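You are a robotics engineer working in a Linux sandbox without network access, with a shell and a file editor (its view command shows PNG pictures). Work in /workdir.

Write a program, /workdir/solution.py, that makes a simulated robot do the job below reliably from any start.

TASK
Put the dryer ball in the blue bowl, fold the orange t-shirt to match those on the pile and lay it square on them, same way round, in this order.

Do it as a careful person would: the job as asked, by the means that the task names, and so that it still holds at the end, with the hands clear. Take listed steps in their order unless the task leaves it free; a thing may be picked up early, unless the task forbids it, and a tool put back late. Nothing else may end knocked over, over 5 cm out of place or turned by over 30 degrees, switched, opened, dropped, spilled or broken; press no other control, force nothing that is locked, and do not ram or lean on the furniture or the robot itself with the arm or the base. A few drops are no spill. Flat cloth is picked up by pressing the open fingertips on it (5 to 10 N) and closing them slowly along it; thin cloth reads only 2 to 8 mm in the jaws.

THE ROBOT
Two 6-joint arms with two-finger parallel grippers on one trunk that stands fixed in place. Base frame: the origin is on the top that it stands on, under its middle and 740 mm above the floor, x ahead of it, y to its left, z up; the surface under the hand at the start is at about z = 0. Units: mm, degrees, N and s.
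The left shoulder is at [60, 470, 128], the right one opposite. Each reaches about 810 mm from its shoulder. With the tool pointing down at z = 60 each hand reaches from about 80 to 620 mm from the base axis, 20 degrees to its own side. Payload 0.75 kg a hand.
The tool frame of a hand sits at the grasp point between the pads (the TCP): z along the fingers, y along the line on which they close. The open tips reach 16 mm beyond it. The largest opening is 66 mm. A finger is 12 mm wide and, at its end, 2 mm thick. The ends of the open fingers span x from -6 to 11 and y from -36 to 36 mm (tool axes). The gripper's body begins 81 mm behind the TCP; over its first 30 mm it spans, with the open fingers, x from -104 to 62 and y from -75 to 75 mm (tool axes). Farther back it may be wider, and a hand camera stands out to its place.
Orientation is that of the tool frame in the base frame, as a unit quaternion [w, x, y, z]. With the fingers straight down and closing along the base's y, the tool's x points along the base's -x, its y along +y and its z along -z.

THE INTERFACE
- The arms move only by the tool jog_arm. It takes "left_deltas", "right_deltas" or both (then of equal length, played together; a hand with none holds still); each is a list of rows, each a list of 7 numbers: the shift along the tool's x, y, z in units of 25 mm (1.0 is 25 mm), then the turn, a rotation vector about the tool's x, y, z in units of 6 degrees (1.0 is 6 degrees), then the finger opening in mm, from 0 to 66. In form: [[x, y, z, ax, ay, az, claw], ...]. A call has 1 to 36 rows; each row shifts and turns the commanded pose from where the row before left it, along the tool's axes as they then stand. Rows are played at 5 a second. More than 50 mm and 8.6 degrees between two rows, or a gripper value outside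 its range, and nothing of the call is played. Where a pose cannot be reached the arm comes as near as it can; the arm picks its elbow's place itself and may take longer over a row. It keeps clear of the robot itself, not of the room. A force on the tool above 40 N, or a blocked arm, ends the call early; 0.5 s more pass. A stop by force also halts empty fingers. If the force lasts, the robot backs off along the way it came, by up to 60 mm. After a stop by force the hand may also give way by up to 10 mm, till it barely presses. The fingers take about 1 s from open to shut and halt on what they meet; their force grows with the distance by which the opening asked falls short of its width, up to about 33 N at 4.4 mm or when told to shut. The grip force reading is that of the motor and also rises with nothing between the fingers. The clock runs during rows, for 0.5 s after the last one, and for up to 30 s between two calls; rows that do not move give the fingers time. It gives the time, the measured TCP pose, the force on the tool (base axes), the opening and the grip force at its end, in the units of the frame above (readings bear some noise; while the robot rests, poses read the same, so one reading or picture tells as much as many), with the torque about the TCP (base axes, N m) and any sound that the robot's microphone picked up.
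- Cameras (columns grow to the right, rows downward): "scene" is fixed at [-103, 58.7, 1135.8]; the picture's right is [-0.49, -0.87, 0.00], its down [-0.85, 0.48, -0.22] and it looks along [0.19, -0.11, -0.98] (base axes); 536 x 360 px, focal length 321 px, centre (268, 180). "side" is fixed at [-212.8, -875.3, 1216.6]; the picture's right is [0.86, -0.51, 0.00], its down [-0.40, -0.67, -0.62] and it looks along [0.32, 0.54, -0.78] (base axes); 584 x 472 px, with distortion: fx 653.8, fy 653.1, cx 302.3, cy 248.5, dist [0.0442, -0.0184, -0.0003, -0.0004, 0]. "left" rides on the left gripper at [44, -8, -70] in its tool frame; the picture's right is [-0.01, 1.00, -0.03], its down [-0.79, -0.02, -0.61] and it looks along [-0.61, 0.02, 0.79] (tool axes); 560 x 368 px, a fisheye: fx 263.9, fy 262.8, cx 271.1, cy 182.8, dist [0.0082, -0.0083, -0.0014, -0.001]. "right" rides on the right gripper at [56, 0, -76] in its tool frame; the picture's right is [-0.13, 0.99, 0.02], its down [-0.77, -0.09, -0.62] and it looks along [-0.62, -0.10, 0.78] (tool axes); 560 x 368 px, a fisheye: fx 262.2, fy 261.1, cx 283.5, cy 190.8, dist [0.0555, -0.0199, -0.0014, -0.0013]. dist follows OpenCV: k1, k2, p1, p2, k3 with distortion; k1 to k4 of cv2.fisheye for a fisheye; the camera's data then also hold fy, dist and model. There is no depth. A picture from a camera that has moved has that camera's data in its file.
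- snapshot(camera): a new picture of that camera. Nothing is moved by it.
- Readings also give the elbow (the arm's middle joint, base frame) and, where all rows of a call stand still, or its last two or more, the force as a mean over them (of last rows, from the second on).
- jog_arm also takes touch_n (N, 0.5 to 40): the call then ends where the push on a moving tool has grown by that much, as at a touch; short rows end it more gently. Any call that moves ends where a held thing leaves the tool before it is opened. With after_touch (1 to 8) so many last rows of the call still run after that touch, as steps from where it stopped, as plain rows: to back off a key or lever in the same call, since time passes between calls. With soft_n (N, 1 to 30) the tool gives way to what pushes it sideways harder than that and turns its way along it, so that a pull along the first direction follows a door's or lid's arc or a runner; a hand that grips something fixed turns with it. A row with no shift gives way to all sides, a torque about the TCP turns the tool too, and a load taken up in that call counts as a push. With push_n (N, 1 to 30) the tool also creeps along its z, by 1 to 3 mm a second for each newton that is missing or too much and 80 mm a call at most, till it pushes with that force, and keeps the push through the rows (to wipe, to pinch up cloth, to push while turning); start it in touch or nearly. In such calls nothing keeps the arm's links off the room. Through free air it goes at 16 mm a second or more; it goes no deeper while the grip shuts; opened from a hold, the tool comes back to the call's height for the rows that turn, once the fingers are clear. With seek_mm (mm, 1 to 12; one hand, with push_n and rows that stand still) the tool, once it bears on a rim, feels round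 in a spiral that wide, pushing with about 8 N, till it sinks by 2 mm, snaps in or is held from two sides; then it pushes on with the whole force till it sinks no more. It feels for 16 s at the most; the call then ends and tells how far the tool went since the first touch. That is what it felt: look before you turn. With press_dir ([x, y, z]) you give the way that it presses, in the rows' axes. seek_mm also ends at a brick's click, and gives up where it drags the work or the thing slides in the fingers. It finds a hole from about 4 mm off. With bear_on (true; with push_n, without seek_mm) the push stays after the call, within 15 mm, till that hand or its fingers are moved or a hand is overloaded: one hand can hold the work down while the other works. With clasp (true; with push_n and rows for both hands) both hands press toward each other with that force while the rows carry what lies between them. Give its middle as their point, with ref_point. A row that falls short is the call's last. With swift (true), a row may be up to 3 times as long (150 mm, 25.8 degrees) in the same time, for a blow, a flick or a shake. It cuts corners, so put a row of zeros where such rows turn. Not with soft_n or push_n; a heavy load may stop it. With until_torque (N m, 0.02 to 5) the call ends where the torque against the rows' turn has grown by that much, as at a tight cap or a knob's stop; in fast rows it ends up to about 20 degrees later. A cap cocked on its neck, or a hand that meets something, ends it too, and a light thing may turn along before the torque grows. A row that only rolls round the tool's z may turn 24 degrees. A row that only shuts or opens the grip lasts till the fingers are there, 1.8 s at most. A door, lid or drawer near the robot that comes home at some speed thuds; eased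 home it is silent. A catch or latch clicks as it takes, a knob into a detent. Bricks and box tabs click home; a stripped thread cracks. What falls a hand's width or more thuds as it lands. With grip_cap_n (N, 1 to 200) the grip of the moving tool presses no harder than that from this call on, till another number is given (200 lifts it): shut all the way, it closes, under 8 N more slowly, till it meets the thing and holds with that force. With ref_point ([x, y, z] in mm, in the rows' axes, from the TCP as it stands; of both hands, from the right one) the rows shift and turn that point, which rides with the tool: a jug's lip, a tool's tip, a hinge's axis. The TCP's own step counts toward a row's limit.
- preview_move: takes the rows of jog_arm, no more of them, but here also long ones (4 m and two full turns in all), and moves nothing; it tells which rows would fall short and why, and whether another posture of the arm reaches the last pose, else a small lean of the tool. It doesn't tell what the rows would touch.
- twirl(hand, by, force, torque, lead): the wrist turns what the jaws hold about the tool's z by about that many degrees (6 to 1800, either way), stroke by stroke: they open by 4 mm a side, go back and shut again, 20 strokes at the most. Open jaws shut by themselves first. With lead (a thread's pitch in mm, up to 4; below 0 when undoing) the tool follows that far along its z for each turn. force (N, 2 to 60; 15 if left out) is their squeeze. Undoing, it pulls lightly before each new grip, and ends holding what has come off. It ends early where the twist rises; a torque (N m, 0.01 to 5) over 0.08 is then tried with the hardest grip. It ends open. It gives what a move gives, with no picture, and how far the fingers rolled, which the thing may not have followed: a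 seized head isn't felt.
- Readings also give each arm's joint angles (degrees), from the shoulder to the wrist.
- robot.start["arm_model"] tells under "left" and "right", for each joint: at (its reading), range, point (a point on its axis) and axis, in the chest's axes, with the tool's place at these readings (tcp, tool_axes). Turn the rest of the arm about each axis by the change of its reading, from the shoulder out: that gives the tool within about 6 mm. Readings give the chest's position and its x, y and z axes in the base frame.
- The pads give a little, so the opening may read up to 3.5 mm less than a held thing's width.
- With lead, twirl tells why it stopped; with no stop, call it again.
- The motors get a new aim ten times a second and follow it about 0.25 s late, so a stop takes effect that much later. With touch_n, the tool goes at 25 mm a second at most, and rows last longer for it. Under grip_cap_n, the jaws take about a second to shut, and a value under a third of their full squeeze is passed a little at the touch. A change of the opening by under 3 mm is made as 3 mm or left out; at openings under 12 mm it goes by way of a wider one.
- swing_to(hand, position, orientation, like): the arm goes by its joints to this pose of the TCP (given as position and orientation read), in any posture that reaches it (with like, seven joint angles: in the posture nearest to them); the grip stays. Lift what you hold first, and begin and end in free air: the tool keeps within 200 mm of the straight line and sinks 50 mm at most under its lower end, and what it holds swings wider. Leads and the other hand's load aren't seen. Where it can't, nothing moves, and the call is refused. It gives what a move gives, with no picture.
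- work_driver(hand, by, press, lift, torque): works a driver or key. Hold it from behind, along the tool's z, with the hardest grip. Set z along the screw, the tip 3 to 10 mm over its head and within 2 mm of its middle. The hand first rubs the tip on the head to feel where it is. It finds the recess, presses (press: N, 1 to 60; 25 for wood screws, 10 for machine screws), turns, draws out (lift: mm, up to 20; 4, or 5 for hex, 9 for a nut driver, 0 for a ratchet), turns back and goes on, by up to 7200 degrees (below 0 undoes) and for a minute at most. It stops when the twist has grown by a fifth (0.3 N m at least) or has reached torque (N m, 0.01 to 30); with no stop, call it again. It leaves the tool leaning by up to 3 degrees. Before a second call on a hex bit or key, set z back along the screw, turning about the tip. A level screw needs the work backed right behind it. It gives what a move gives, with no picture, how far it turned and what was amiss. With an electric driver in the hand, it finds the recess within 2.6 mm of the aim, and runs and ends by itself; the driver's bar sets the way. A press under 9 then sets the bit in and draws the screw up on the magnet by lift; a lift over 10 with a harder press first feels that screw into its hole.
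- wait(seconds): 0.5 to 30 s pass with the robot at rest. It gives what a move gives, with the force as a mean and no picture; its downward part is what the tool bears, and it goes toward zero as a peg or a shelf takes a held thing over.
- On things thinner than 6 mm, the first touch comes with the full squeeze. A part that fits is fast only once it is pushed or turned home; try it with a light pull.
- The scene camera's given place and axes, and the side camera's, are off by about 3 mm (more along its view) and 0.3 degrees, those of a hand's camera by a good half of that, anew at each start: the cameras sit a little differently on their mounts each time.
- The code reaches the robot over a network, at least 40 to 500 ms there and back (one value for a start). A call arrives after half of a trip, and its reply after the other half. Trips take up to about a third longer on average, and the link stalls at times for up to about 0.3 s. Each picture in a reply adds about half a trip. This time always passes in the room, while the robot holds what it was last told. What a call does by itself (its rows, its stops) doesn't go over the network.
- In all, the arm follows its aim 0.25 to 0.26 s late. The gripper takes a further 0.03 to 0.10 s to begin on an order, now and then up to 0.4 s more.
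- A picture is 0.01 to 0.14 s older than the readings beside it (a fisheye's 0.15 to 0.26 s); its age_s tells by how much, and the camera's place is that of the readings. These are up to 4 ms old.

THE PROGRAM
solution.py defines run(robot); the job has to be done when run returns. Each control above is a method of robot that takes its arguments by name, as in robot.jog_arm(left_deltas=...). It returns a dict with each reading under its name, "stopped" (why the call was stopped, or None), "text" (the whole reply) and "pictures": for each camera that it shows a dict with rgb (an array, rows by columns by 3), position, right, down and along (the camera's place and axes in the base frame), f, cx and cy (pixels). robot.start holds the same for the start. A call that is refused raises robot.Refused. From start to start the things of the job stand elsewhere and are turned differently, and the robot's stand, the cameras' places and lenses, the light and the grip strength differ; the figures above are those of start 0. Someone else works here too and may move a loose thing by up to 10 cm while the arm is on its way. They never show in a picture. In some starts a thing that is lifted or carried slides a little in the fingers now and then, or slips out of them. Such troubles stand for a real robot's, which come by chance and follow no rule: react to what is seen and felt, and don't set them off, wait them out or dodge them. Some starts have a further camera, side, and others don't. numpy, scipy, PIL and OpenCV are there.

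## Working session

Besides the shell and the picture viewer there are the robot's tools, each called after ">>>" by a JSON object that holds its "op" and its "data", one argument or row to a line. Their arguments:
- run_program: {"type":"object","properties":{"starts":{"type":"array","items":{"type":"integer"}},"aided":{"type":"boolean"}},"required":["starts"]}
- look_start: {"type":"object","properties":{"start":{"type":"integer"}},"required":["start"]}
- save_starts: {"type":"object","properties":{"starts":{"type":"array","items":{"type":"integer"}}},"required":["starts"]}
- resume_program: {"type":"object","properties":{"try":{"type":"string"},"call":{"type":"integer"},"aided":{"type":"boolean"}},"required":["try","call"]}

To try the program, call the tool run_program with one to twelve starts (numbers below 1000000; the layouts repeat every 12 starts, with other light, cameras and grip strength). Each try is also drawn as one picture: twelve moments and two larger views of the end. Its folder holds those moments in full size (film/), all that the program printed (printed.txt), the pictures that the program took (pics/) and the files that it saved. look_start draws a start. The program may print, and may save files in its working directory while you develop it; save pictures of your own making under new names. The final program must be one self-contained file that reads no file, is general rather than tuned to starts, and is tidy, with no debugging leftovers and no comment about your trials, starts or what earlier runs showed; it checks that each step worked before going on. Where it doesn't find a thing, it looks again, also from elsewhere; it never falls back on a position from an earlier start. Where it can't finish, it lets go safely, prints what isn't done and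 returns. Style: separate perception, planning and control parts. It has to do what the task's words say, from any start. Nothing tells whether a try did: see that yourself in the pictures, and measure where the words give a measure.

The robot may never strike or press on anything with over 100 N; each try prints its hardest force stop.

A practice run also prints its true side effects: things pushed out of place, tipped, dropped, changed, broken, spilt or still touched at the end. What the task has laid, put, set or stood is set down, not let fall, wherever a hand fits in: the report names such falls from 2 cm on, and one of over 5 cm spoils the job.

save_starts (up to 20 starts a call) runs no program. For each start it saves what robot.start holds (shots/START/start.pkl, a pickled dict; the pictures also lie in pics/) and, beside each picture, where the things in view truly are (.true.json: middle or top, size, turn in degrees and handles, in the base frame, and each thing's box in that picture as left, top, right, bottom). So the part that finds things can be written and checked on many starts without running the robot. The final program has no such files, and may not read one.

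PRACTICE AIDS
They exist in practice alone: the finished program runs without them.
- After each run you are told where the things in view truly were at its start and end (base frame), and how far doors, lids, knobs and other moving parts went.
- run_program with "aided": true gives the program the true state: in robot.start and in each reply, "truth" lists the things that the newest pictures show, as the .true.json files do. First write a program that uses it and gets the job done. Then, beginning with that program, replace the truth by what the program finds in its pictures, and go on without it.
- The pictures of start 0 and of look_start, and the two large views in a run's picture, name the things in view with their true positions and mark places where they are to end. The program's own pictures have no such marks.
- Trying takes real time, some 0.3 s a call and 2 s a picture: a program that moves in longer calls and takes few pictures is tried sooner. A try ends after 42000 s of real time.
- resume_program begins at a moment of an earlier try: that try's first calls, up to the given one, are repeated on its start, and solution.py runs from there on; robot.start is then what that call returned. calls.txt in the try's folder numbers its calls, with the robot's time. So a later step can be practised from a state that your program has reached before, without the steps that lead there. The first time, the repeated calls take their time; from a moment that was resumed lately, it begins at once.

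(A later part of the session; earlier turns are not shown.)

```bash
cd /workdir && ls && wc -l src/* && cat src/1_geometry.py
```

```text
exp.py
mk
pics
runs
shots
solution.py
src
start0
tools
v
  177 src/1_geometry.py
  363 src/2_perception.py
  302 src/3_planning.py
  202 src/4_control.py
  133 src/5_task.py
  118 src/x_base.py
   43 src/x_debug.py
   90 src/x_exp.py
 1428 total
"""Put the dryer ball in the bowl, then spread, fold and stack the orange t-shirt.

Lengths are in mm and angles in degrees. Places are given in the world frame: the base frame
as the scene camera sees it, with the table top at z = 0.
"""
from collections import namedtuple
from itertools import product

import cv2
import numpy as np
from scipy import ndimage
from scipy.spatial import cKDTree
from scipy.spatial.transform import Rotation

# ======================================================================================
# Geometry
# ======================================================================================

HANDS = ("left", "right")
SIDE = {"left": 1, "right": -1}
SHOULDER = {"left": np.array([60.0, 470.0, 128.0]), "right": np.array([60.0, -470.0, 128.0])}
UPPER_ARM, FOREARM, WRIST_TO_TIP = 305.9, 300.0, 215.7
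TCP_TO_TIP = np.array([0.0, 0.0, 16.0])
UP = np.array([0.0, 0.0, 1.0])
TRUNK_RADIUS, ARM_FOOT_RADIUS = 55.0, 100.0


class Setback(Exception):
    """A step did not go as planned."""


def unit(vector):
    return np.asarray(vector, float) / max(np.linalg.norm(vector), 1e-9)


def heading(angle):
    return np.array([np.cos(np.radians(angle)), np.sin(np.radians(angle))])


def bearing(vector):
    return float(np.degrees(np.arctan2(vector[1], vector[0])))


def wrapped(angle, period=360.0):
    return (angle + period / 2) % period - period / 2


def at_height(point, z):
    return np.array([point[0], point[1], z], float)


def swung(lean, toward):
    """The rotation that swings downward fingertips by an angle toward a bearing."""
    x, y = heading(toward)
    return Rotation.from_rotvec([lean * y, -lean * x, 0.0], degrees=True)


def tool(yaw, lean=0.0, toward=0.0):
    """Fingers down and turned by yaw; their tips then swung by lean toward a bearing."""
    return swung(lean, toward) * Rotation.from_euler("yz", [180.0, yaw], degrees=True)


def yaw_of(turn):
    x, y, _, _ = turn.as_quat()
    return wrapped(-2 * np.degrees(np.arctan2(x, y)))


def reach(hand, points):
    return np.linalg.norm(np.asarray(points)[..., :2] - SHOULDER[hand][:2], axis=-1)


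def reach_bearing(hand, point):
    return bearing(np.asarray(point)[:2] - SHOULDER[hand][:2])


class Frame:
    """A place and a direction on the table, with coordinates along it and to its left."""

    def __init__(self, origin, angle):
        self.origin = np.array(origin[:2], float)
        self.angle = float(wrapped(angle))
        self.along, self.across = heading(angle), heading(angle + 90)

    def point(self, along, across, z=0.0):
        return at_height(self.origin + along * self.along + across * self.across, z)

    def to_world(self, points):
        return self.origin + np.asarray(points, float) @ np.array([self.along, self.across])

    def to_local(self, points):
        return self.turned_in(np.asarray(points, float)[..., :2] - self.origin)

    def turned_in(self, vectors):
        return vectors @ np.array([self.along, self.across]).T


class Posture:
    """The elbow-up posture of an arm for a pose of its fingertips."""

    def __init__(self, hand, tip, turn):
        _, closing, fingers = turn.as_matrix().T
        shoulder = SHOULDER[hand]
        wrist = np.asarray(tip, float) - WRIST_TO_TIP * fingers
        span = wrist - shoulder
        self.stretch = float(np.linalg.norm(span))
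        length = min(self.stretch, UPPER_ARM + FOREARM - 0.1)
        rise = np.arctan2(span[2], np.hypot(span[0], span[1]))
        upper = rise + np.arccos((UPPER_ARM**2 + length**2 - FOREARM**2) / (2 * UPPER_ARM * length))
        outward = unit(at_height(span, 0))
        hinge = np.cross(UP, outward)
        elbow = shoulder + UPPER_ARM * (np.cos(upper) * outward + np.sin(upper) * UP)
        forearm = unit(wrist - elbow)
        wrist_hinge = unit(np.cross(forearm, fingers))
        self.upper_arm_rise = np.degrees(upper)
        self.wrist_bend = np.degrees(np.arccos(np.clip(forearm @ fingers, -1, 1)))
        self.bent_down = np.cross(forearm, fingers) @ hinge > -0.15
        self.roll = np.degrees(np.arctan2(np.cross(wrist_hinge, closing) @ fingers,
                                          wrist_hinge @ closing))
        self.axes = np.array([UP, hinge, hinge, forearm, wrist_hinge, fingers])
        self.pivots = np.array([shoulder, shoulder, elbow, wrist, wrist, wrist])

    def feasible(self):
        return (self.stretch < 595 and self.upper_arm_rise > 10 and self.bent_down
                and 20 < self.wrist_bend < 123 and abs(self.roll) < 172)

    def twists(self):
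        """The hand's twist (turn, shift) for an offset of each joint and of the arm's foot."""
        return np.block([[self.axes.T, np.zeros((3, 3))],
                         [np.cross(self.pivots, self.axes).T, np.eye(3)]])


class Picture:
    """An image together with the model of the camera that took it."""

    def __init__(self, data):
        self.rgb = np.asarray(data["rgb"], np.float32)
        self.position = np.array(data["position"], float)
        self.axes = np.array([data["right"], data["down"], data["along"]], float)
        self.focal = np.array([data["f"], data.get("fy", data["f"])], float)
        self.centre = np.array([data["cx"], data["cy"]], float) - 0.5
        self.fisheye = data.get("model") == "fisheye"
        self.dist = np.array(data.get("dist", np.zeros(5)), float)

    def displace(self, spin, shift):
        self.position = self.position + shift + np.cross(spin, self.position)
        self.axes = Rotation.from_rotvec(spin).apply(self.axes)

    def project(self, points):
        """Pixels of the points; far outside the image for those that the lens does not show."""
        x, y, z = np.moveaxis((np.asarray(points, float) - self.position) @ self.axes.T, -1, 0)
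        k = self.dist
        radius = np.maximum(np.hypot(x, y), 1e-9)
        angle = np.arctan2(radius, z)
        if self.fisheye:
            scale = angle * np.polyval([*k[3::-1], 1.0], angle**2) / radius
            a, b = x * scale, y * scale
        else:
            x, y = x / np.maximum(z, 1.0), y / np.maximum(z, 1.0)
            r2 = x * x + y * y
            scale = 1 + r2 * (k[0] + r2 * (k[1] + r2 * k[4]))
            a = x * scale + 2 * k[2] * x * y + k[3] * (r2 + 2 * x * x)
            b = y * scale + 2 * k[3] * x * y + k[2] * (r2 + 2 * y * y)
        pixels = np.stack([a, b], -1) * self.focal + self.centre
        return np.where((angle < 0.98)[..., None], pixels, -1e4)

    def shows(self, pixels, margin=2):
        size = np.array(self.rgb.shape[1::-1])
        return np.all((pixels >= margin) & (pixels <= size - 1 - margin), axis=-1)

    def rays(self, pixels):
        points = ((np.asarray(pixels, float) - self.centre) / self.focal).reshape(-1, 1, 2)
        undistort = cv2.fisheye.undistortPoints if self.fisheye else cv2.undistortPoints
        flat = undistort(points, np.eye(3), self.dist).reshape(-1, 2)
        rays = np.column_stack([flat, np.ones(len(flat))]) @ self.axes
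        return rays / np.linalg.norm(rays, axis=1, keepdims=True)
```

```bash
cd /workdir && cat src/3_planning.py
```

```text
# ======================================================================================
# Planning
# ======================================================================================

WIDE_OPEN = 66.0
TRAVEL_HEIGHT = 110.0
SLIDE_RADIUS = 300.0

Waypoint = namedtuple("Waypoint", "tip turn opening speed", defaults=(None, None, None, 220.0))
Grip = namedtuple("Grip", "spot turn opening slide", defaults=((0.0, 0.0),))
Handling = namedtuple("Handling", "grips paths onward")

# Half of a spread t-shirt's outline, from the middle of its hem to the middle of its neck.
SHIRT_SHAPE = np.array([(0, 0), (0, 160), (265, 160), (268, 195), (352, 225), (405, 140), (420, 60),
                        (408, 0)], float)
# Outer points of the gripper's body, in tool axes from the fingertips.
GRIPPER_BODY = np.array([(-104, 0, -97), (-50, 0, -97), (0, 75, -97), (0, -75, -97), (62, 0, -97)], float)


def nearest_hand(point):
    return min(HANDS, key=lambda hand: reach(hand, point))


def yaw_closing_along(hand, point, direction, roll=0.0):
    """Of the two yaws that close the fingers along a bearing, the one nearer to a wrist roll."""
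    wanted = reach_bearing(hand, point) + roll
    return wanted + wrapped(direction - 90 - wanted, 180)


def standing_turn(hand, spot, closing, least_lean=0):
    """A turn with both fingertips on the table, closing as nearly along a bearing as reach allows."""
    def awkwardness(option):
        side, skew, lean = option
        return abs(skew) + LEAN_COST * lean + 0.03 * abs(wrapped(closing + side - reach_bearing(hand, spot)))

    sides = [side for side in (90, -90) if not least_lean or heading(closing + side)[1] * SIDE[hand] < 0]
    tip = at_height(spot[:2] + 12 * heading(reach_bearing(hand, spot)), 0)
    for side, skew, lean in sorted(product(sides, range(-60, 61, 5), range(least_lean, 43, 2)),
                                   key=awkwardness):
        turn = tool(closing + side + skew, lean, closing + side + skew)
        posture = Posture(hand, tip, turn)
        parts = np.vstack([tip + turn.apply(GRIPPER_BODY), np.linspace(*posture.pivots[2:4], 12)])
        if posture.feasible() and np.linalg.norm(parts[:, :2], axis=1).min() > TRUNK_RADIUS + 5:
            return turn
    raise Setback(f"the {hand} hand cannot stand at {np.round(spot[:2])}")
LEAN_COST = 0.7


def share_out(things, places):
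    """Give one of two things to each hand, so that the arms do not cross."""
    def effort(hands):
        return sum(reach(hand, place) ** 2 for hand, place in zip(hands, places))
    return dict(zip(min((HANDS, HANDS[::-1]), key=effort), things))


def parked(hand):
    tip = SHOULDER[hand] + [280, 30 * SIDE[hand], 70]
    return Waypoint(tip, tool(reach_bearing(hand, tip)))


def viewpoint(hand, point):
    """A high pose from which the hand's camera looks down on a point, clear of the fingers."""
    yaw = 90 * round((reach_bearing(hand, point) + 120 * SIDE[hand]) / 90)
    turn = tool(yaw, 20, yaw + 180)
    for height in range(470, 290, -20):
        tip = at_height(point + 18 * heading(yaw), height) + turn.apply([-50.0, 0.0, 88.0])
        if Posture(hand, tip, turn).stretch < 580:
            break
    return Waypoint(tip, turn, WIDE_OPEN)


def route(hand, start, goal, height=TRAVEL_HEIGHT):
    """Up, across and down again; in front of the trunk, and without winding the wrist up."""
    first, last = (at_height(end.tip, max(end.tip[2], height)) for end in (start, goal))
    middle = (first + last) / 2
    if first[1] * last[1] < 0:
        middle[0] = max(middle[0], 170)
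    roll = np.mean([wrapped(yaw_of(end.turn) - reach_bearing(hand, end.tip)) for end in (start, goal)])
    return [Waypoint(first, speed=goal.speed),
            Waypoint(middle, tool(reach_bearing(hand, middle) + roll), goal.opening, goal.speed),
            goal._replace(tip=last), goal._replace(speed=min(goal.speed, 170))]


class Room:
    """The free room on the table."""

    def __init__(self, edge, bowl, pile):
        self.edge = edge
        rounds = [bowl, Round(np.zeros(2), TRUNK_RADIUS),
                  *(Round(SHOULDER[hand][:2], ARM_FOOT_RADIUS) for hand in HANDS)]
        self.centres, self.radii = (np.array(part) for part in zip(*rounds))
        self.pile = pile

    def clearance(self, points):
        """The distance to the nearest thing that stands on the table; negative inside it."""
        rounds = np.linalg.norm(points[..., None, :] - self.centres, axis=-1) - self.radii
        beyond = np.abs(self.pile.frame.to_local(points)) - np.array(self.pile[1:]) / 2 - 8
        pile = np.linalg.norm(np.maximum(beyond, 0), axis=-1) + np.minimum(beyond.max(axis=-1), 0)
        return np.minimum(rounds.min(axis=-1), pile)

    def overhang(self, points):
        return self.edge.to_local(points)[..., 0]

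    def handover_spot(self, shirt):
        """A free spot that both hands reach."""
        free = np.minimum.reduce([self.clearance(GRID), -self.overhang(GRID) - 20, GRID[..., 0] - 60,
                                  CELL * ndimage.distance_transform_edt(~shirt.mask)])
        stretch = np.maximum(*(reach(hand, GRID) for hand in HANDS))
        merit = np.minimum(free, 65) - 0.02 * stretch - 0.4 * np.maximum(stretch - 570, 0)
        return GRID[np.unravel_index(np.argmax(merit), merit.shape)]

    def lane(self, x):
        """The free stretch across the table, as its lowest and highest y, at a distance ahead."""
        ys = np.arange(-300.0, 301.0, 4.0)
        points = level_points(x + np.arange(-50, 51, 25), ys, 0)[..., :2]
        free = ys[largest(self.clearance(points).min(axis=0) > 10)]
        return free[0], free[-1]

    def folding_place(self):
        """Where the spread shirt fits best: a frame from its hem, by the trunk, to its neck."""
        half = np.concatenate([np.linspace(a, b, 5) for a, b in zip(SHIRT_SHAPE[1:], SHIRT_SHAPE[2:])])
        shape = np.concatenate([half, half * [1, -1]])

        def cost(frame):
            crowding = np.sum(np.maximum(24 - self.clearance(frame.to_world(shape)), 0) ** 2)
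            return crowding + 1.5 * frame.angle**2 + 0.15 * frame.origin[1] ** 2

        return min((Frame((TRUNK_RADIUS + 18, y), angle) for y in range(-80, 81, 4)
                    for angle in range(-10, 11)), key=cost)


def stretching(shirt, room):
    """Hold a heap up by its sleeves, then draw it on to the table toward the robot."""
    cuffs = find_sleeves(shirt.outline)
    centre = np.mean([cuff.origin for cuff in cuffs], axis=0)
    low, high = room.lane(150)
    middle = np.clip((max(low, room.lane(340)[0]) + min(high, room.lane(340)[1])) / 2, -60, 60)
    grips, paths = {}, {}
    for hand, cuff in share_out(cuffs, [cuff.origin for cuff in cuffs]).items():
        spot = cuff.to_world((-28, 0))
        yaw = yaw_closing_along(hand, spot, cuff.angle + 90, -50)
        grips[hand] = Grip(spot, tool(yaw), 50.0)
        wide = middle + 215 * SIDE[hand]
        end = np.clip(wide, low + 25, high - 25)
        turn = tool(yaw + np.clip(wrapped(-90 - yaw), -35, 35), 20, -70 * SIDE[hand])
        paths[hand] = [Waypoint(at_height(centre + 1.2 * (spot - centre), 150))]
        paths[hand] += [Waypoint(np.array(tip, float), turn) for tip in (
            (330, wide, 340), (440, wide, 320), (380, wide, 180), (230, (wide + end) / 2, 105),
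            (160, end, 65), (150, end, 15))]
    return Handling(grips, paths, np.zeros(2))


def spreading(shirt, body, room):
    """Lift the shirt by its hem, let it down beyond the table's edge and draw it in over that."""
    frame, place, spots = body.frame, room.folding_place(), []
    near_hem = frame.to_local(shirt.outline.points)[:, 0] < 80
    for side in (1, -1):
        corner = farthest(shirt.outline, side * frame.across - frame.along, near_hem)
        spots.append(corner + 11 * frame.along - 17 * side * frame.across)
    half, brink = np.linalg.norm(spots[0] - spots[1]) / 2, -room.overhang(place.origin)
    grips, paths = {}, {}
    for hand, spot in share_out(spots, spots).items():
        grips[hand] = Grip(spot, standing_turn(hand, spot, frame.angle, 10), 34.0)
        inward = place.angle - 90 * SIDE[hand]
        paths[hand] = [Waypoint(at_height(spot + 60 * frame.along, 200))]
        paths[hand] += [Waypoint(place.point(along, half * SIDE[hand], z), tool(inward, 10, inward))
                        for along, z in ((brink - 90, 470), (brink + 30, 455), (brink + 30, 250),
                                         (brink - 40, 95), (90, 55), (22, 30), (14, 10))]
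    return Handling(grips, paths, np.zeros(2))


def edge_grip(hand, edge, outward, depth, beyond, least_lean=0):
    """One finger stays on the cloth, depth inside an edge; the other sweeps the edge up to it."""
    held = edge[:2] - depth * outward
    turn = standing_turn(hand, held + outward * (depth + beyond) / 2, bearing(outward), least_lean)
    closing = turn.apply([0.0, 1.0, 0.0])[:2]
    span = closing * (depth + beyond) / (closing @ outward)
    return Grip(held + span / 2, turn, min(np.linalg.norm(span), WIDE_OPEN), -span / 2)


def turn_over(grip, end, rise, tilt):
    """An arch from a grip to an end, on which the fingertips swing round to point back."""
    start = at_height(grip.spot + grip.slide, 4)
    back = bearing(start - end)
    skew = wrapped(yaw_of(grip.turn) - back - 90, 180)
    path = []
    for angle in range(30, 181, 30):
        cos, sin = heading(angle)
        share = np.clip((angle - 30) / 130, 0, 1)
        turn = swung(tilt * share, back) * Rotation.from_euler("z", -skew * share, degrees=True)
        tip = start + (end - start) * (1 - cos) / 2 + rise * np.linalg.norm(end - start) / 2 * sin * UP
        path.append(Waypoint(tip, turn * grip.turn, speed=130))
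    return path


def side_fold(shirt, frame, hand, width, room, depth=20, tilt=25, corner=False):
    """Fold a hand's side in: that hand takes the sleeve, the other one the corner of the hem."""
    side, other = SIDE[hand], HANDS[1 - HANDS.index(hand)]
    along, out = (frame.to_local(shirt.outline.points) * [1, side]).T
    usable = (along > 220) & (room.clearance(shirt.outline.points) > 10)
    usable &= room.overhang(shirt.outline.points) < -14
    cuff = np.argmax(np.where(usable, out - 0.1 * np.abs(along - 330), 0))
    holds = {other: (26, out[np.abs(along - 26) < 10].max(), depth, 10, 14, tilt),
             hand: (along[cuff] - 4, out[cuff], 28, 6, 18, 30)}
    grips, paths = {}, {}
    for holder, (at, edge, depth, beyond, z, tilt) in holds.items():
        grips[holder] = edge_grip(holder, frame.point(at, side * edge), side * frame.across, depth, beyond)
        if corner and holder == other:
            at, depth = along[np.abs(out - edge + 14) < 6].min(), 9
            grips[holder] = edge_grip(holder, frame.point(at, side * (edge - depth)), -frame.along, 16, 8)
            at += 16
        flap = edge - depth - width / 2
        paths[holder] = turn_over(grips[holder], frame.point(at, side * (width / 2 - flap), z), 0.85, tilt)
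        if corner and holder == other:
            paths[holder] = [w._replace(turn=tool(90 * side, 22, 90 * side)) for w in paths[holder]]
    return Handling(grips, paths, -side * frame.across)


def end_grips(shirt, box, depth, leans):
    """Grips near both corners of the end of a box from which its frame points away."""
    along, across = box.frame.to_local(shirt.outline.points).T
    grips = {}
    for hand, lean in zip(HANDS, leans):
        side = SIDE[hand] * np.sign(box.frame.across[1])
        out = (side * across[np.abs(along + box.length / 2 - depth - 10) < 10]).max() - 19
        end = along[np.abs(side * across - out) < 7].min()
        grips[hand] = edge_grip(hand, box.frame.point(end, side * out), -box.frame.along, depth, 10, lean)
    return grips


def half_fold(shirt, strip, length, rise=0.75):
    """Lay the hem over toward the collar, so that the collar's half has a given length."""
    grips, paths = end_grips(shirt, strip, 24, (30, 30)), {}
    crease = strip.length / 2 - length + 10
    for hand, grip in grips.items():
        along, across = strip.frame.to_local(grip.spot + grip.slide)
        paths[hand] = turn_over(grip, strip.frame.point(2 * crease - along, across, 26), rise, 35)
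    return Handling(grips, paths, strip.frame.along)


def dragging(edge, outward, distance, z=0.0):
    """Draw the parcel outward by one hand at the middle of an edge."""
    hand = nearest_hand(edge)
    grip = edge_grip(hand, edge, outward, 20, 12)
    start = grip.spot + grip.slide
    turn = swung(25, bearing(-outward)) * grip.turn
    return Handling({hand: grip}, {hand: [Waypoint(at_height(start + distance * outward, z + 12), turn,
                                                   speed=70)]}, outward)


def stacking(shirt, parcel, pile, depth=36, over=15):
    """Lift the parcel, which lies face down, by its collar end and lay it face up on the pile."""
    grips, paths = end_grips(shirt, parcel, depth, (14, 40)), {}
    for hand, grip in grips.items():
        along, across = parcel.frame.to_local(grip.spot + grip.slide)
        hang = parcel.length / 2 - along
        fold = Frame(pile.frame.point(parcel.length / 2, -across), pile.frame.angle)
        turn = Rotation.from_euler("z", wrapped(fold.angle - parcel.frame.angle - 180), degrees=True)
        turn *= grip.turn
        high = PILE_TOP + hang + 35
        paths[hand] = [Waypoint(parcel.frame.point(along + share * hang, across, z), speed=140)
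                       for share, z in ((0.2, 0.55 * hang), (0.7, hang), (0.7, high))]
        paths[hand].append(Waypoint(fold.point(over, 0, high), turn, speed=140))
        tilt = np.interp(reach(hand, fold.point(-hang, 0)), (140, 290), (0, 40))
        for back, up in ((0, 1.1), (0.06, 0.95), (0.35, 0.78), (0.68, 0.5), (0.92, 0.22), (1, 0.1)):
            tip = fold.point(over - back * hang, 0, PILE_TOP + 4 + up * hang)
            paths[hand].append(Waypoint(tip, swung(tilt * back, fold.angle) * turn,
                                        speed=110 if back else 20))
        paths[hand].append(Waypoint(fold.point(-hang, 0, PILE_TOP + 16), speed=50))
    return Handling(grips, paths, -pile.frame.along)


def slid(pile, angle):
    """The pile after it has gone sideways, by an angle, round a point behind its collar."""
    arm = Frame(pile.frame.point(-SLIDE_RADIUS, 0), pile.frame.angle + angle)
    return pile._replace(frame=Frame(arm.point(SLIDE_RADIUS, 0), arm.angle))


def slide_needed(pile, reaches):
    """The angle by which the pile must slide for the right hand to reach over its far corner."""
    for angle in range(0, -29, -1):
        frame = slid(pile, angle).frame
        corner = frame.point(pile.length / 2 + 20, 16 - pile.width / 2, PILE_TOP + 220)
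        if reaches(corner, tool(frame.angle + 90, 40, frame.angle + 90)):
            return angle
    raise Setback("the pile is too far from the right hand")


def sliding(pile, angle):
    """The path on which two open fingertips slide the pile by its lowest shirt."""
    side = np.sign(angle)

    def behind(share, gap, z, speed):
        frame = slid(pile, share * angle).frame
        ahead = frame.angle + 90 * side
        return Waypoint(frame.point(22, -side * (pile.width / 2 + 9 + gap), z), tool(ahead, 28, ahead),
                        WIDE_OPEN, speed)

    return [behind(0, 42, 45, 220), behind(0, 24, 9, 70),
            *(behind(share, 0, 9, 50) for share in (0, 1 / 3, 2 / 3, 1)), behind(1, 35, 20, 90)]
```

```bash
cd /workdir && cat src/4_control.py src/5_task.py
```

```text
# ======================================================================================
# Control
# ======================================================================================

ROWS_PER_SECOND, ROWS_PER_CALL = 5, 36
SHIFT_UNIT, TURN_UNIT = 25.0, 6.0
LONGEST_SHIFT, LONGEST_TURN = 46.0, 8.3


class Slip(Setback):
    """What the fingers held has left them."""


class Arm:
    """What is known of one arm: its last command, its readings and its calibration."""

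    def __init__(self, hand, reply):
        self.hand = hand
        self.calibration = Calibration(hand)
        self.read(reply)
        self.adopt_reading()
        self.opening = min(self.width, WIDE_OPEN)

    def read(self, reply):
        w, x, y, z = reply[self.hand + "_orientation"]
        turn = Rotation.from_quat([x, y, z, w])
        self.reading = np.array(reply[self.hand + "_position"]) + turn.apply(TCP_TO_TIP), turn
        self.force = np.array(reply[self.hand + "_ft_force"], float)
        self.width = float(reply[self.hand + "_grip_width"])

    def adopt_reading(self):
        self.command = self.reading

    @property
    def tip(self):
        return self.calibration.corrected(*self.reading)[0]

    @property
    def goal(self):
        return Waypoint(*self.calibration.corrected(*self.command), self.opening)

    @property
    def lag(self):
        """How far sideways the fingertips have come to rest from their command."""
        return np.clip((self.reading[0] - self.command[0])[:2], -6, 6)

    @property
    def stiffness(self):
        """Newtons for each mm by which the fingertips are commanded into the table."""
        return float(np.clip(1.2 * (510 / reach(self.hand, self.tip)) ** 2.5, 0.5, 4.0))

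    def command_for(self, tip, turn):
        """The pose to command for a true one, leaned as the reach demands; None if out of reach."""
        outward = reach_bearing(self.hand, tip)
        for lean in sorted(range(-40, 100, 2), key=abs):
            command = self.calibration.corrected(tip, swung(lean, outward) * turn, -1)
            if Posture(self.hand, *command).feasible():
                return command
        return None

    def rows_needed(self, command, speed, swift):
        shift = np.linalg.norm(command[0] - self.command[0])
        turn = np.degrees((self.command[1].inv() * command[1]).magnitude())
        fewest = max(shift / LONGEST_SHIFT, turn / LONGEST_TURN) / (2 if swift else 1)
        return int(np.ceil(max(shift * ROWS_PER_SECOND / speed, fewest, 1)))

    def rows_to(self, command, opening, count):
        """Rows that lead evenly to a new command, which then counts as given."""
        (tip, turn), first_opening = self.command, self.opening
        stride = (command[0] - tip) / count
        spin = (turn.inv() * command[1]).as_rotvec(degrees=True) / count
        step = Rotation.from_rotvec(spin, degrees=True)
        rows = []
        for width in np.linspace(first_opening, opening, count + 1)[1:]:
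            shift = turn.inv().apply(stride) + TCP_TO_TIP - step.apply(TCP_TO_TIP)
            rows.append(np.r_[shift / SHIFT_UNIT, spin / TURN_UNIT, width].tolist())
            turn = turn * step
        self.command, self.opening = command, opening
        return rows


class Rig:
    """The robot's two arms and its cameras."""

    def __init__(self, robot):
        self.robot = robot
        self.arms = {hand: Arm(hand, robot.start) for hand in HANDS}

    def picture(self, camera, outline=None, z=CLOTH_LEVEL, spread=2.5):
        """A new picture. A hand camera first calibrates its arm on the shirt's outline, if given."""
        picture = Picture(self.robot.snapshot(camera=camera)["pictures"][camera])
        arm = self.arms.get(camera)
        if arm and outline:
            arm.calibration.observe_outline(*arm.reading, picture.position, shirt_edge_rays(picture),
                                            outline, z, spread)
        if arm:
            picture.displace(*arm.calibration.error(*arm.reading))
        return picture

    def travel(self, goals, height=TRAVEL_HEIGHT):
        self.move({hand: route(hand, self.arms[hand].goal, goal, height)
                   for hand, goal in goals.items()})

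    def park(self):
        goals = {hand: parked(hand) for hand, arm in self.arms.items()
                 if np.linalg.norm(arm.tip - parked(hand).tip) > 30}
        if goals:
            self.travel(goals)

    def move(self, paths, **options):
        """Lead the hands through their waypoints, in step with each other."""
        rows = {hand: [] for hand in paths}
        legs = {hand: self._legs(hand, path) for hand, path in paths.items()}
        for index in range(max(map(len, legs.values()))):
            leg = {hand: own[min(index, len(own) - 1)] for hand, own in legs.items()}
            count = max(self.arms[hand].rows_needed(command, speed, options.get("swift"))
                        for hand, (command, _, speed) in leg.items())
            for hand, (command, opening, _) in leg.items():
                rows[hand] += self.arms[hand].rows_to(command, opening, count)
        self._play(rows, options)

    def _legs(self, hand, path):
        arm = self.arms[hand]
        last, legs = arm.goal, []
        for waypoint in path:
            last = Waypoint(*(old if new is None else new for old, new in zip(last, waypoint)))
            command = arm.command_for(last.tip, last.turn)
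            if command is None:
                raise Setback(f"the {hand} hand cannot reach {np.round(last.tip)}")
            legs.append((command, last.opening, last.speed))
        return legs

    def _play(self, rows, options):
        for first in range(0, max(map(len, rows.values())), ROWS_PER_CALL):
            part = {hand + "_deltas": own[first:first + ROWS_PER_CALL] for hand, own in rows.items()}
            reply = self.robot.jog_arm(**part, **options)
            for arm in self.arms.values():
                arm.read(reply)
            if reply["stopped"] or "out of reach" in reply["text"]:
                for hand in rows:
                    self.arms[hand].adopt_reading()
                reason = reply["stopped"] or "out of reach"
                raise (Slip if "left the tool" in reason else Setback)(f"a move was cut short ({reason})")

    def press(self, spots, level=1.0, force=9.0):
        """Lower the fingertips to a surface at about this level until each hand bears on it."""
        paths = {}
        for hand, spot in spots.items():
            arm = self.arms[hand]
            aim = np.asarray(spot)[:2] - arm.lag
            paths[hand] = [Waypoint(at_height(aim, arm.goal.tip[2] - 4), speed=60),
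                           Waypoint(at_height(aim, level + 12), speed=120),
                           Waypoint(at_height(aim, level - force / arm.stiffness), speed=50)]
        for _ in range(6):
            self.move(paths)
            lacking = {hand: force - self.arms[hand].force[2] for hand in spots}
            paths = {hand: [Waypoint(self.arms[hand].goal.tip
                                     - UP * (lack / self.arms[hand].stiffness + 1.5 * (lack > 4)))]
                     for hand, lack in lacking.items() if not -7 < lack < 2.5}
            if not paths:
                return
        raise Setback("the fingertips did not come to rest on the surface")

    def feel_table(self, hand, spot):
        """Touch the bare table gently, to learn its height for this arm."""
        arm = self.arms[hand]
        self.travel({hand: Waypoint(at_height(spot, 24), tool(reach_bearing(hand, spot)), 20.0)})
        idle = arm.force[2]
        for z in np.arange(14.0, -40.0, -min(4.0, 8 / arm.stiffness)):
            self.move({hand: [Waypoint(at_height(spot, z), speed=50)]})
            if arm.force[2] > idle + 6:
                arm.calibration.observe_height(*arm.reading, 0.0)
                return
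        raise Setback("the table was not felt")

    def pinch(self, grips, level=1.0):
        """Press the open fingertips on the cloth and close them slowly along it."""
        self.press({hand: grip.spot for hand, grip in grips.items()}, level)
        pressed = {hand: self.arms[hand].goal for hand in grips}
        for _ in range(5):
            try:
                return self.move({hand: [
                    Waypoint(pressed[hand].tip + share * at_height(grip.slide, 0), pressed[hand].turn,
                             min((1 - share) * grip.opening, self.arms[hand].width))
                    for share in (0.25, 0.5, 0.75, 1, 1, 1)] for hand, grip in grips.items()})
            except Slip:
                continue  # A ridge of cloth may pop out while the rest is being gathered.
        raise Setback("the fingers could not be shut on the cloth")

    def let_go(self, hands, onward=(0.0, 0.0), opening=40.0):
        """Open the fingers and draw them off, stroking the cloth onward as they leave."""
        self.move({hand: [Waypoint(opening=opening)] for hand in hands})
        paths = {}
        for hand in hands:
            goal = self.arms[hand].goal
            clear = goal.tip + at_height(WIPE * np.asarray(onward), 5) - 10 * goal.turn.apply(UP)
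            paths[hand] = [Waypoint(clear, speed=70),
                           Waypoint(clear - 30 * goal.turn.apply(UP) + 8 * UP, speed=110)]
        self.move(paths)
WIPE = 26


# ======================================================================================
# The job
# ======================================================================================

LOOKOUTS = [(290, 330), (120, 200), (300, 60), (300, -360), (120, -200), (300, -60)]
BALL_GRIP, FULL_GRIP = 14, 200


class Job:
    """The steps of the job; each one looks first and checks its result."""

    def __init__(self, robot):
        self.rig = Rig(robot)
        self.arms = self.rig.arms
        self.room = None

    # ---- looking ---------------------------------------------------------------------

    def search(self, finder, name, side, colour=None):
        """Find a thing in the scene picture, else from above with the hands.

        They look where its colour was glimpsed, or else all over the table, one side first.
        """
        self.rig.park()
        picture = self.rig.picture("scene")
        found = finder(picture)
        for lookout in sorted(LOOKOUTS, key=lambda spot: -side * spot[1]):
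            if found is not None:
                break
            spot = colour and glimpse(picture, colour, PILE_TOP)
            spot = lookout if spot is None else spot
            hand = nearest_hand(spot)
            self.rig.travel({other: viewpoint(hand, spot) if other == hand else parked(other)
                             for other in HANDS})
            picture = self.rig.picture(hand)
            found = finder(picture)
        self.rig.park()
        if found is None:
            raise Setback(f"{name} was not found")
        log("found", name, found)
        return found

    def locate_pile(self):
        return self.search(find_pile, "the pile", 1, teal)

    def locate_bowl(self):
        return self.search(find_bowl, "the blue bowl", -1, deep_blue)

    def look_at_shirt(self, z=CLOTH_LEVEL):
        """The shirt in the scene picture, filled in by the hand cameras where it is hidden."""
        self.rig.park()
        pictures = [self.rig.picture("scene")]
        shirt = Shirt(pictures, z)
        for lookout in LOOKOUTS:
            if shirt.area > 8000 and (len(shirt.cut_off) < 40 or len(pictures) > 2):
                return shirt
            spot = np.median(shirt.cut_off, axis=0) if len(shirt.cut_off) >= 40 else lookout
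            hand = nearest_hand(spot)
            self.rig.travel({hand: viewpoint(hand, np.clip(spot, (170, -400), (330, 400)))})
            pictures.append(self.rig.picture(hand, shirt.outline, z, spread=5.0))
            self.rig.park()
            shirt = Shirt(pictures, z)
        raise Setback("the orange t-shirt was not found")

    def survey(self):
        pile = self.locate_pile()
        bowl = self.locate_bowl()
        self.room = Room(self.search(find_front_edge, "the table's edge", -1), bowl, pile)

    # ---- the ball --------------------------------------------------------------------

    def put_ball_in_bowl(self):
        bowl = self.locate_bowl()
        ball = self.search(find_ball, "the dryer ball", 1)
        hand = nearest_hand(bowl.centre)
        if reach(hand, ball.centre) > 540 and nearest_hand(ball.centre) != hand:
            other = nearest_hand(ball.centre)
            spot = self.room.handover_spot(self.look_at_shirt())
            self.pick_ball(other, ball)
            self.carry_ball(other, spot)
            self.set_ball_down(other, spot, 0.0)
            ball = self.search(lambda picture: find_ball(picture, spot), "the dryer ball", 1)
        self.pick_ball(hand, ball)
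        self.carry_ball(hand, bowl.centre)
        self.set_ball_down(hand, bowl.centre, 3.0)

    def pick_ball(self, hand, ball):
        arm = self.arms[hand]
        for _ in range(4):
            yaw = reach_bearing(hand, ball.centre)
            turn = tool(yaw, -np.clip((200 - reach(hand, ball.centre)) / 4, 0, 20), yaw)
            self.rig.travel({hand: Waypoint(at_height(ball.centre, 72), turn, WIDE_OPEN)}, 95)
            ball = find_ball(self.rig.picture(hand), ball.centre)
            if ball is None:
                raise Setback("the dryer ball is no longer where it was")
            if np.linalg.norm(ball.centre - arm.tip[:2]) < 20:
                break
        spot = ball.centre - arm.lag
        self.rig.move({hand: [Waypoint(at_height(spot, 62), speed=50),
                              Waypoint(at_height(spot, ball.radius - 16), speed=70)]})
        self.rig.move({hand: [Waypoint(opening=0.0)] * 2}, grip_cap_n=BALL_GRIP)
        if arm.width < 40:
            raise Setback("the fingers missed the dryer ball")

    def carry_ball(self, hand, spot):
        goal = Waypoint(at_height(spot, 70), tool(reach_bearing(hand, spot)), speed=130)
        self.rig.travel({hand: goal}, 100)
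        if self.arms[hand].width < 35:
            raise Setback("the dryer ball slipped out")

    def set_ball_down(self, hand, spot, level):
        self.rig.press({hand: spot}, level + 12, force=8.0)
        self.rig.move({hand: [Waypoint(opening=WIDE_OPEN)] * 2}, grip_cap_n=FULL_GRIP)
        self.rig.move({hand: [Waypoint(self.arms[hand].goal.tip + 60 * UP, speed=80)]})

    # ---- the shirt -------------------------------------------------------------------

    def handle(self, shirt, handling, z=CLOTH_LEVEL, spread=2.5, level=1.0):
        grips, paths, onward = handling
        self.rig.travel({hand: Waypoint(at_height(grip.spot, z + 36), grip.turn, grip.opening)
                         for hand, grip in grips.items()})
        for hand in grips:
            self.rig.picture(hand, shirt.outline, z, spread)
        self.rig.pinch(grips, level)
        self.rig.move(paths)
        self.rig.picture("side")
        self.rig.let_go(grips, onward)

    def slide_pile(self, pile, angle):
        first, *rest = sliding(pile, angle)
        self.rig.travel({"left": first}, 130)
        self.rig.move({"left": rest})
        self.rig.travel({"left": parked("left")}, 140)
```

```bash
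cd /workdir && cat src/x_debug.py; cat /tmp/t/exp_main.py; cat /tmp/t/dry.py
```

```text
# ---------------- development only
import os,time,pickle,builtins,traceback
np.set_printoptions(suppress=True,precision=1,linewidth=200)
def log(*a):
    with open('log.txt','a') as f: builtins.print(*a,file=f)
START=int(os.getcwd().split('start')[-1].split('_')[0]) if 'start' in os.getcwd() else 0
class Spy:
    def __init__(s,robot):
        s.r=robot; s.start=robot.start; s.Refused=robot.Refused; s.n=0; s.t0=time.time(); s.rig=None; s.truth=[]; s.ball=(0,0,0)
    def __getattr__(s,name):
        def call(**k):
            r=getattr(s.r,name)(**k); s.n+=1
            if name=='snapshot':
                s.truth=r.get('truth',[])
                for t in s.truth:
                    if t['name'].startswith('orange') and k['camera']=='scene': log('   truth',s.n,np.int_(t['own_corners']).tolist(),'neck',t['neck'],'open',t['lies_open'],'top',t['top_z'],'box',np.int_(t['corners'])[:,:2].tolist())
                    if t['name']=='dryer ball' and np.linalg.norm(np.subtract(t['centre'],s.ball))>1: s.ball=t['centre']; log('   true ball',t['centre'])
            elif 'time_s' in r and s.rig:
                who='/'.join([f.name for f in traceback.extract_stack()[:-1] if f.name not in('move','_play','travel')][-2:])
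                out=[]
                for h,a in s.rig.arms.items():
                    if h+'_deltas' in k or name!='jog_arm':
                        a.read(r); lean=np.degrees(np.arccos(-a.reading[1].as_matrix()[2,2]))
                        out.append(f"{h[0]}{np.int_(a.tip.round())} e{np.int_((a.reading[0]-a.command[0]).round())} F{np.int_(a.force.round())} w{a.width} L{lean:.0f}")
                log(' '.join(f"[{s.n} {r['time_s']:.0f}s/{time.time()-s.t0:.0f}] {who} {' | '.join(out)}".split()))
                extra=[l for l in r['text'].split('\n') if l and not l.startswith(('time_s','left_','right_','chest','left joints','right joints','stops so'))]
                if extra: log('   !!',extra)
            if s.rig:
                os.makedirs('st',exist_ok=True)
                pickle.dump({h:(a.command,a.opening,a.calibration.offsets,a.calibration.information,a.reading) for h,a in s.rig.arms.items()},open(f'st/{s.n}.pkl','wb'))
            return r
        return call
def resume(robot,tr,n):
    spy=Spy(robot); spy.n=n
    if 'left_position' not in spy.start: spy.start=spy.wait(seconds=0.5)
    rig=Rig(spy); spy.rig=rig
    for h,v in pickle.load(open(f'/workdir/runs/{tr}/st/{n}.pkl','rb')).items():
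        a=rig.arms[h]; a.command,a.opening,a.calibration.offsets,a.calibration.information=v[:4]
    return rig

Frame.__repr__=lambda f:f'F({f.origin},{f.angle:.1f})'
def spied(robot):
    spy=Spy(robot); job=Job(spy); spy.rig=job.rig; return job

def run(robot):
    try: go(robot)
    except Exception as e: log('FAIL',traceback.format_exc()); print('FAIL',repr(e)[:90])
def go(robot):
    global LEAN_COST,WIPE
    j=spied(robot); rig=j.rig; k=START%12
    j.survey(); spot=j.room.handover_spot(j.look_at_shirt())
    for h in HANDS:
        rig.feel_table(h,spot); rig.park()
    try: j.put_ball_in_bowl()
    except Setback: j.put_ball_in_bowl()
    room=j.room
    def do(sh,H,*a,z=4):
        j.handle(sh,H,*a); return j.look_at_shirt(z)
    sh=j.look_at_shirt(); sh=do(sh,stretching(sh,room),20,8)
    sh=do(sh,spreading(sh,fit_body(sh.outline),room))
    WIPE=[26,26,8][k%3]; LEAN_COST=[0.7,3,0.7,0.7][k%4]
    b=fit_body(sh.outline); log(b,b.frame.to_local(sh.outline.points).max(0),b.frame.to_local(sh.outline.points).min(0))
    for h in HANDS: sh=do(sh,side_fold(sh,b.frame,h,182,room,**[{},{},dict(depth=13,tilt=12),dict(corner=True)][k%4]))
    LEAN_COST=0.7
    strip=box_around(sh.mask,b.frame.angle); log('strip',strip)
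    sh=do(sh,half_fold(sh,strip,strip.length/2+12,rise=[0.75,0.55][k//2%2]),8,4,z=12)
    parcel=box_around(sh.mask,0); log('parcel',parcel); F=parcel.frame
    over=room.overhang(F.point(parcel.length/2,0))
    sh=do(sh,dragging(F.point(-parcel.length/2,0),-F.along,over+45),12,4,z=12)
    parcel=box_around(sh.mask,180); log('parcel',parcel); rig.picture('side')
    pile=home=j.locate_pile(); a=slide_needed(pile,rig.arms['right'].command_for); log('slide',a,slid(pile,a))
    if a: j.slide_pile(pile,a-1); pile=j.locate_pile()
    sh=do(sh,stacking(sh,parcel,pile),12,4,z=75); log('final',box_around(sh.mask,pile.frame.angle)); rig.picture('side')
    rig.travel({'left':viewpoint('left',pile.frame.origin)}); rig.picture('left'); rig.park()
    if a<-3: j.slide_pile(pile,1-a); rig.picture('scene')

def run(robot):
    import sys; sys.path[:0]=['/workdir/tools']
    from crop import truth
    EDGE=[(480,-2.5),(452,-6),(468,2),(462,5),(470,-2.5),(468,0),(472,-3.5),(490,-1),(456,-2.5),(458,1),(460,.5),(462,1)]
    class Sh:
        def __init__(s,F,poly):
            m=np.zeros(GRID.shape[:2],np.uint8); cv2.fillPoly(m,[np.int32((F.to_world(poly)-GRID_ORIGIN)/2)[:,::-1]],1); s.mask=m>0; s.outline=outline_of(s.mask)
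    FULL=np.r_[SHIRT_SHAPE,SHIRT_SHAPE[::-1]*[1,-1]]; rect=lambda a,b,w:np.array([(a,w),(b,w),(b,-w),(a,-w)],float)
    rig=Rig(robot); rig.park()
    Arm.rows_needed=lambda *a:1
    rows={}
    def play(r,o):
        for h in r: rows.setdefault(h+'_deltas',[]).extend(r[h])
    rig._play=play
    def check(name,f):
        rows.clear(); keep={h:(a.command,a.opening) for h,a in rig.arms.items()}
        try:
            f(); t=robot.preview_move(**rows)['text']
        except Exception as e: t=repr(e)
        log(k,name,t[:330].replace('\n',' '))
        for h,a in rig.arms.items(): a.command,a.opening=keep[h]
    def go(name,H):
        def f():
            rig.travel({h:Waypoint(at_height(x.spot,3),x.turn,x.opening) for h,x in H.grips.items()}); rig.move({h:[Waypoint(opening=0.)] for h in H.grips}); rig.move(H.paths); rig.let_go(H.grips,H.onward); rig.travel({h:parked(h) for h in H.grips})
        check(name,f)
    for k in range(12):
        T=truth(k)
        room=Room(Frame((EDGE[k][0],0),EDGE[k][1]),Round(np.array(T['enamel bowl']['centre'][:2]),60),Box(Frame(T['folded t-shirt']['centre'],T['folded t-shirt']['yaw']-90),214,177))
        pl=room.folding_place()
        if k in(0,1,3,4,7):
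            sh=Sh(Frame((400,0),180),rect(0,290,157)); go('s2',spreading(sh,fit_body(sh.outline),room))
            sh=Sh(pl,FULL)
            for h in HANDS: go('f',side_fold(sh,pl,h,182,room)); go('fc',side_fold(sh,pl,h,182,room,corner=True))
            sh=Sh(pl,rect(0,415,92)); go('h',half_fold(sh,box_around(sh.mask,0),215))
            go('d',dragging(pl.point(200,0),-pl.along,70))
        d=slide_needed(room.pile,rig.arms['right'].command_for); pile=slid(room.pile,d)
        for p,a in ((room.pile,d-1),(pile,1-d)):
            w=sliding(p,a)
            if d<-3: check('p',lambda:(rig.travel({'left':w[0]}),rig.move({'left':w[1:]}),rig.travel({'left':parked('left')})))
        sh=Sh(pl,rect(130,345,92)); go('t',stacking(sh,box_around(sh.mask,180),pile))
```

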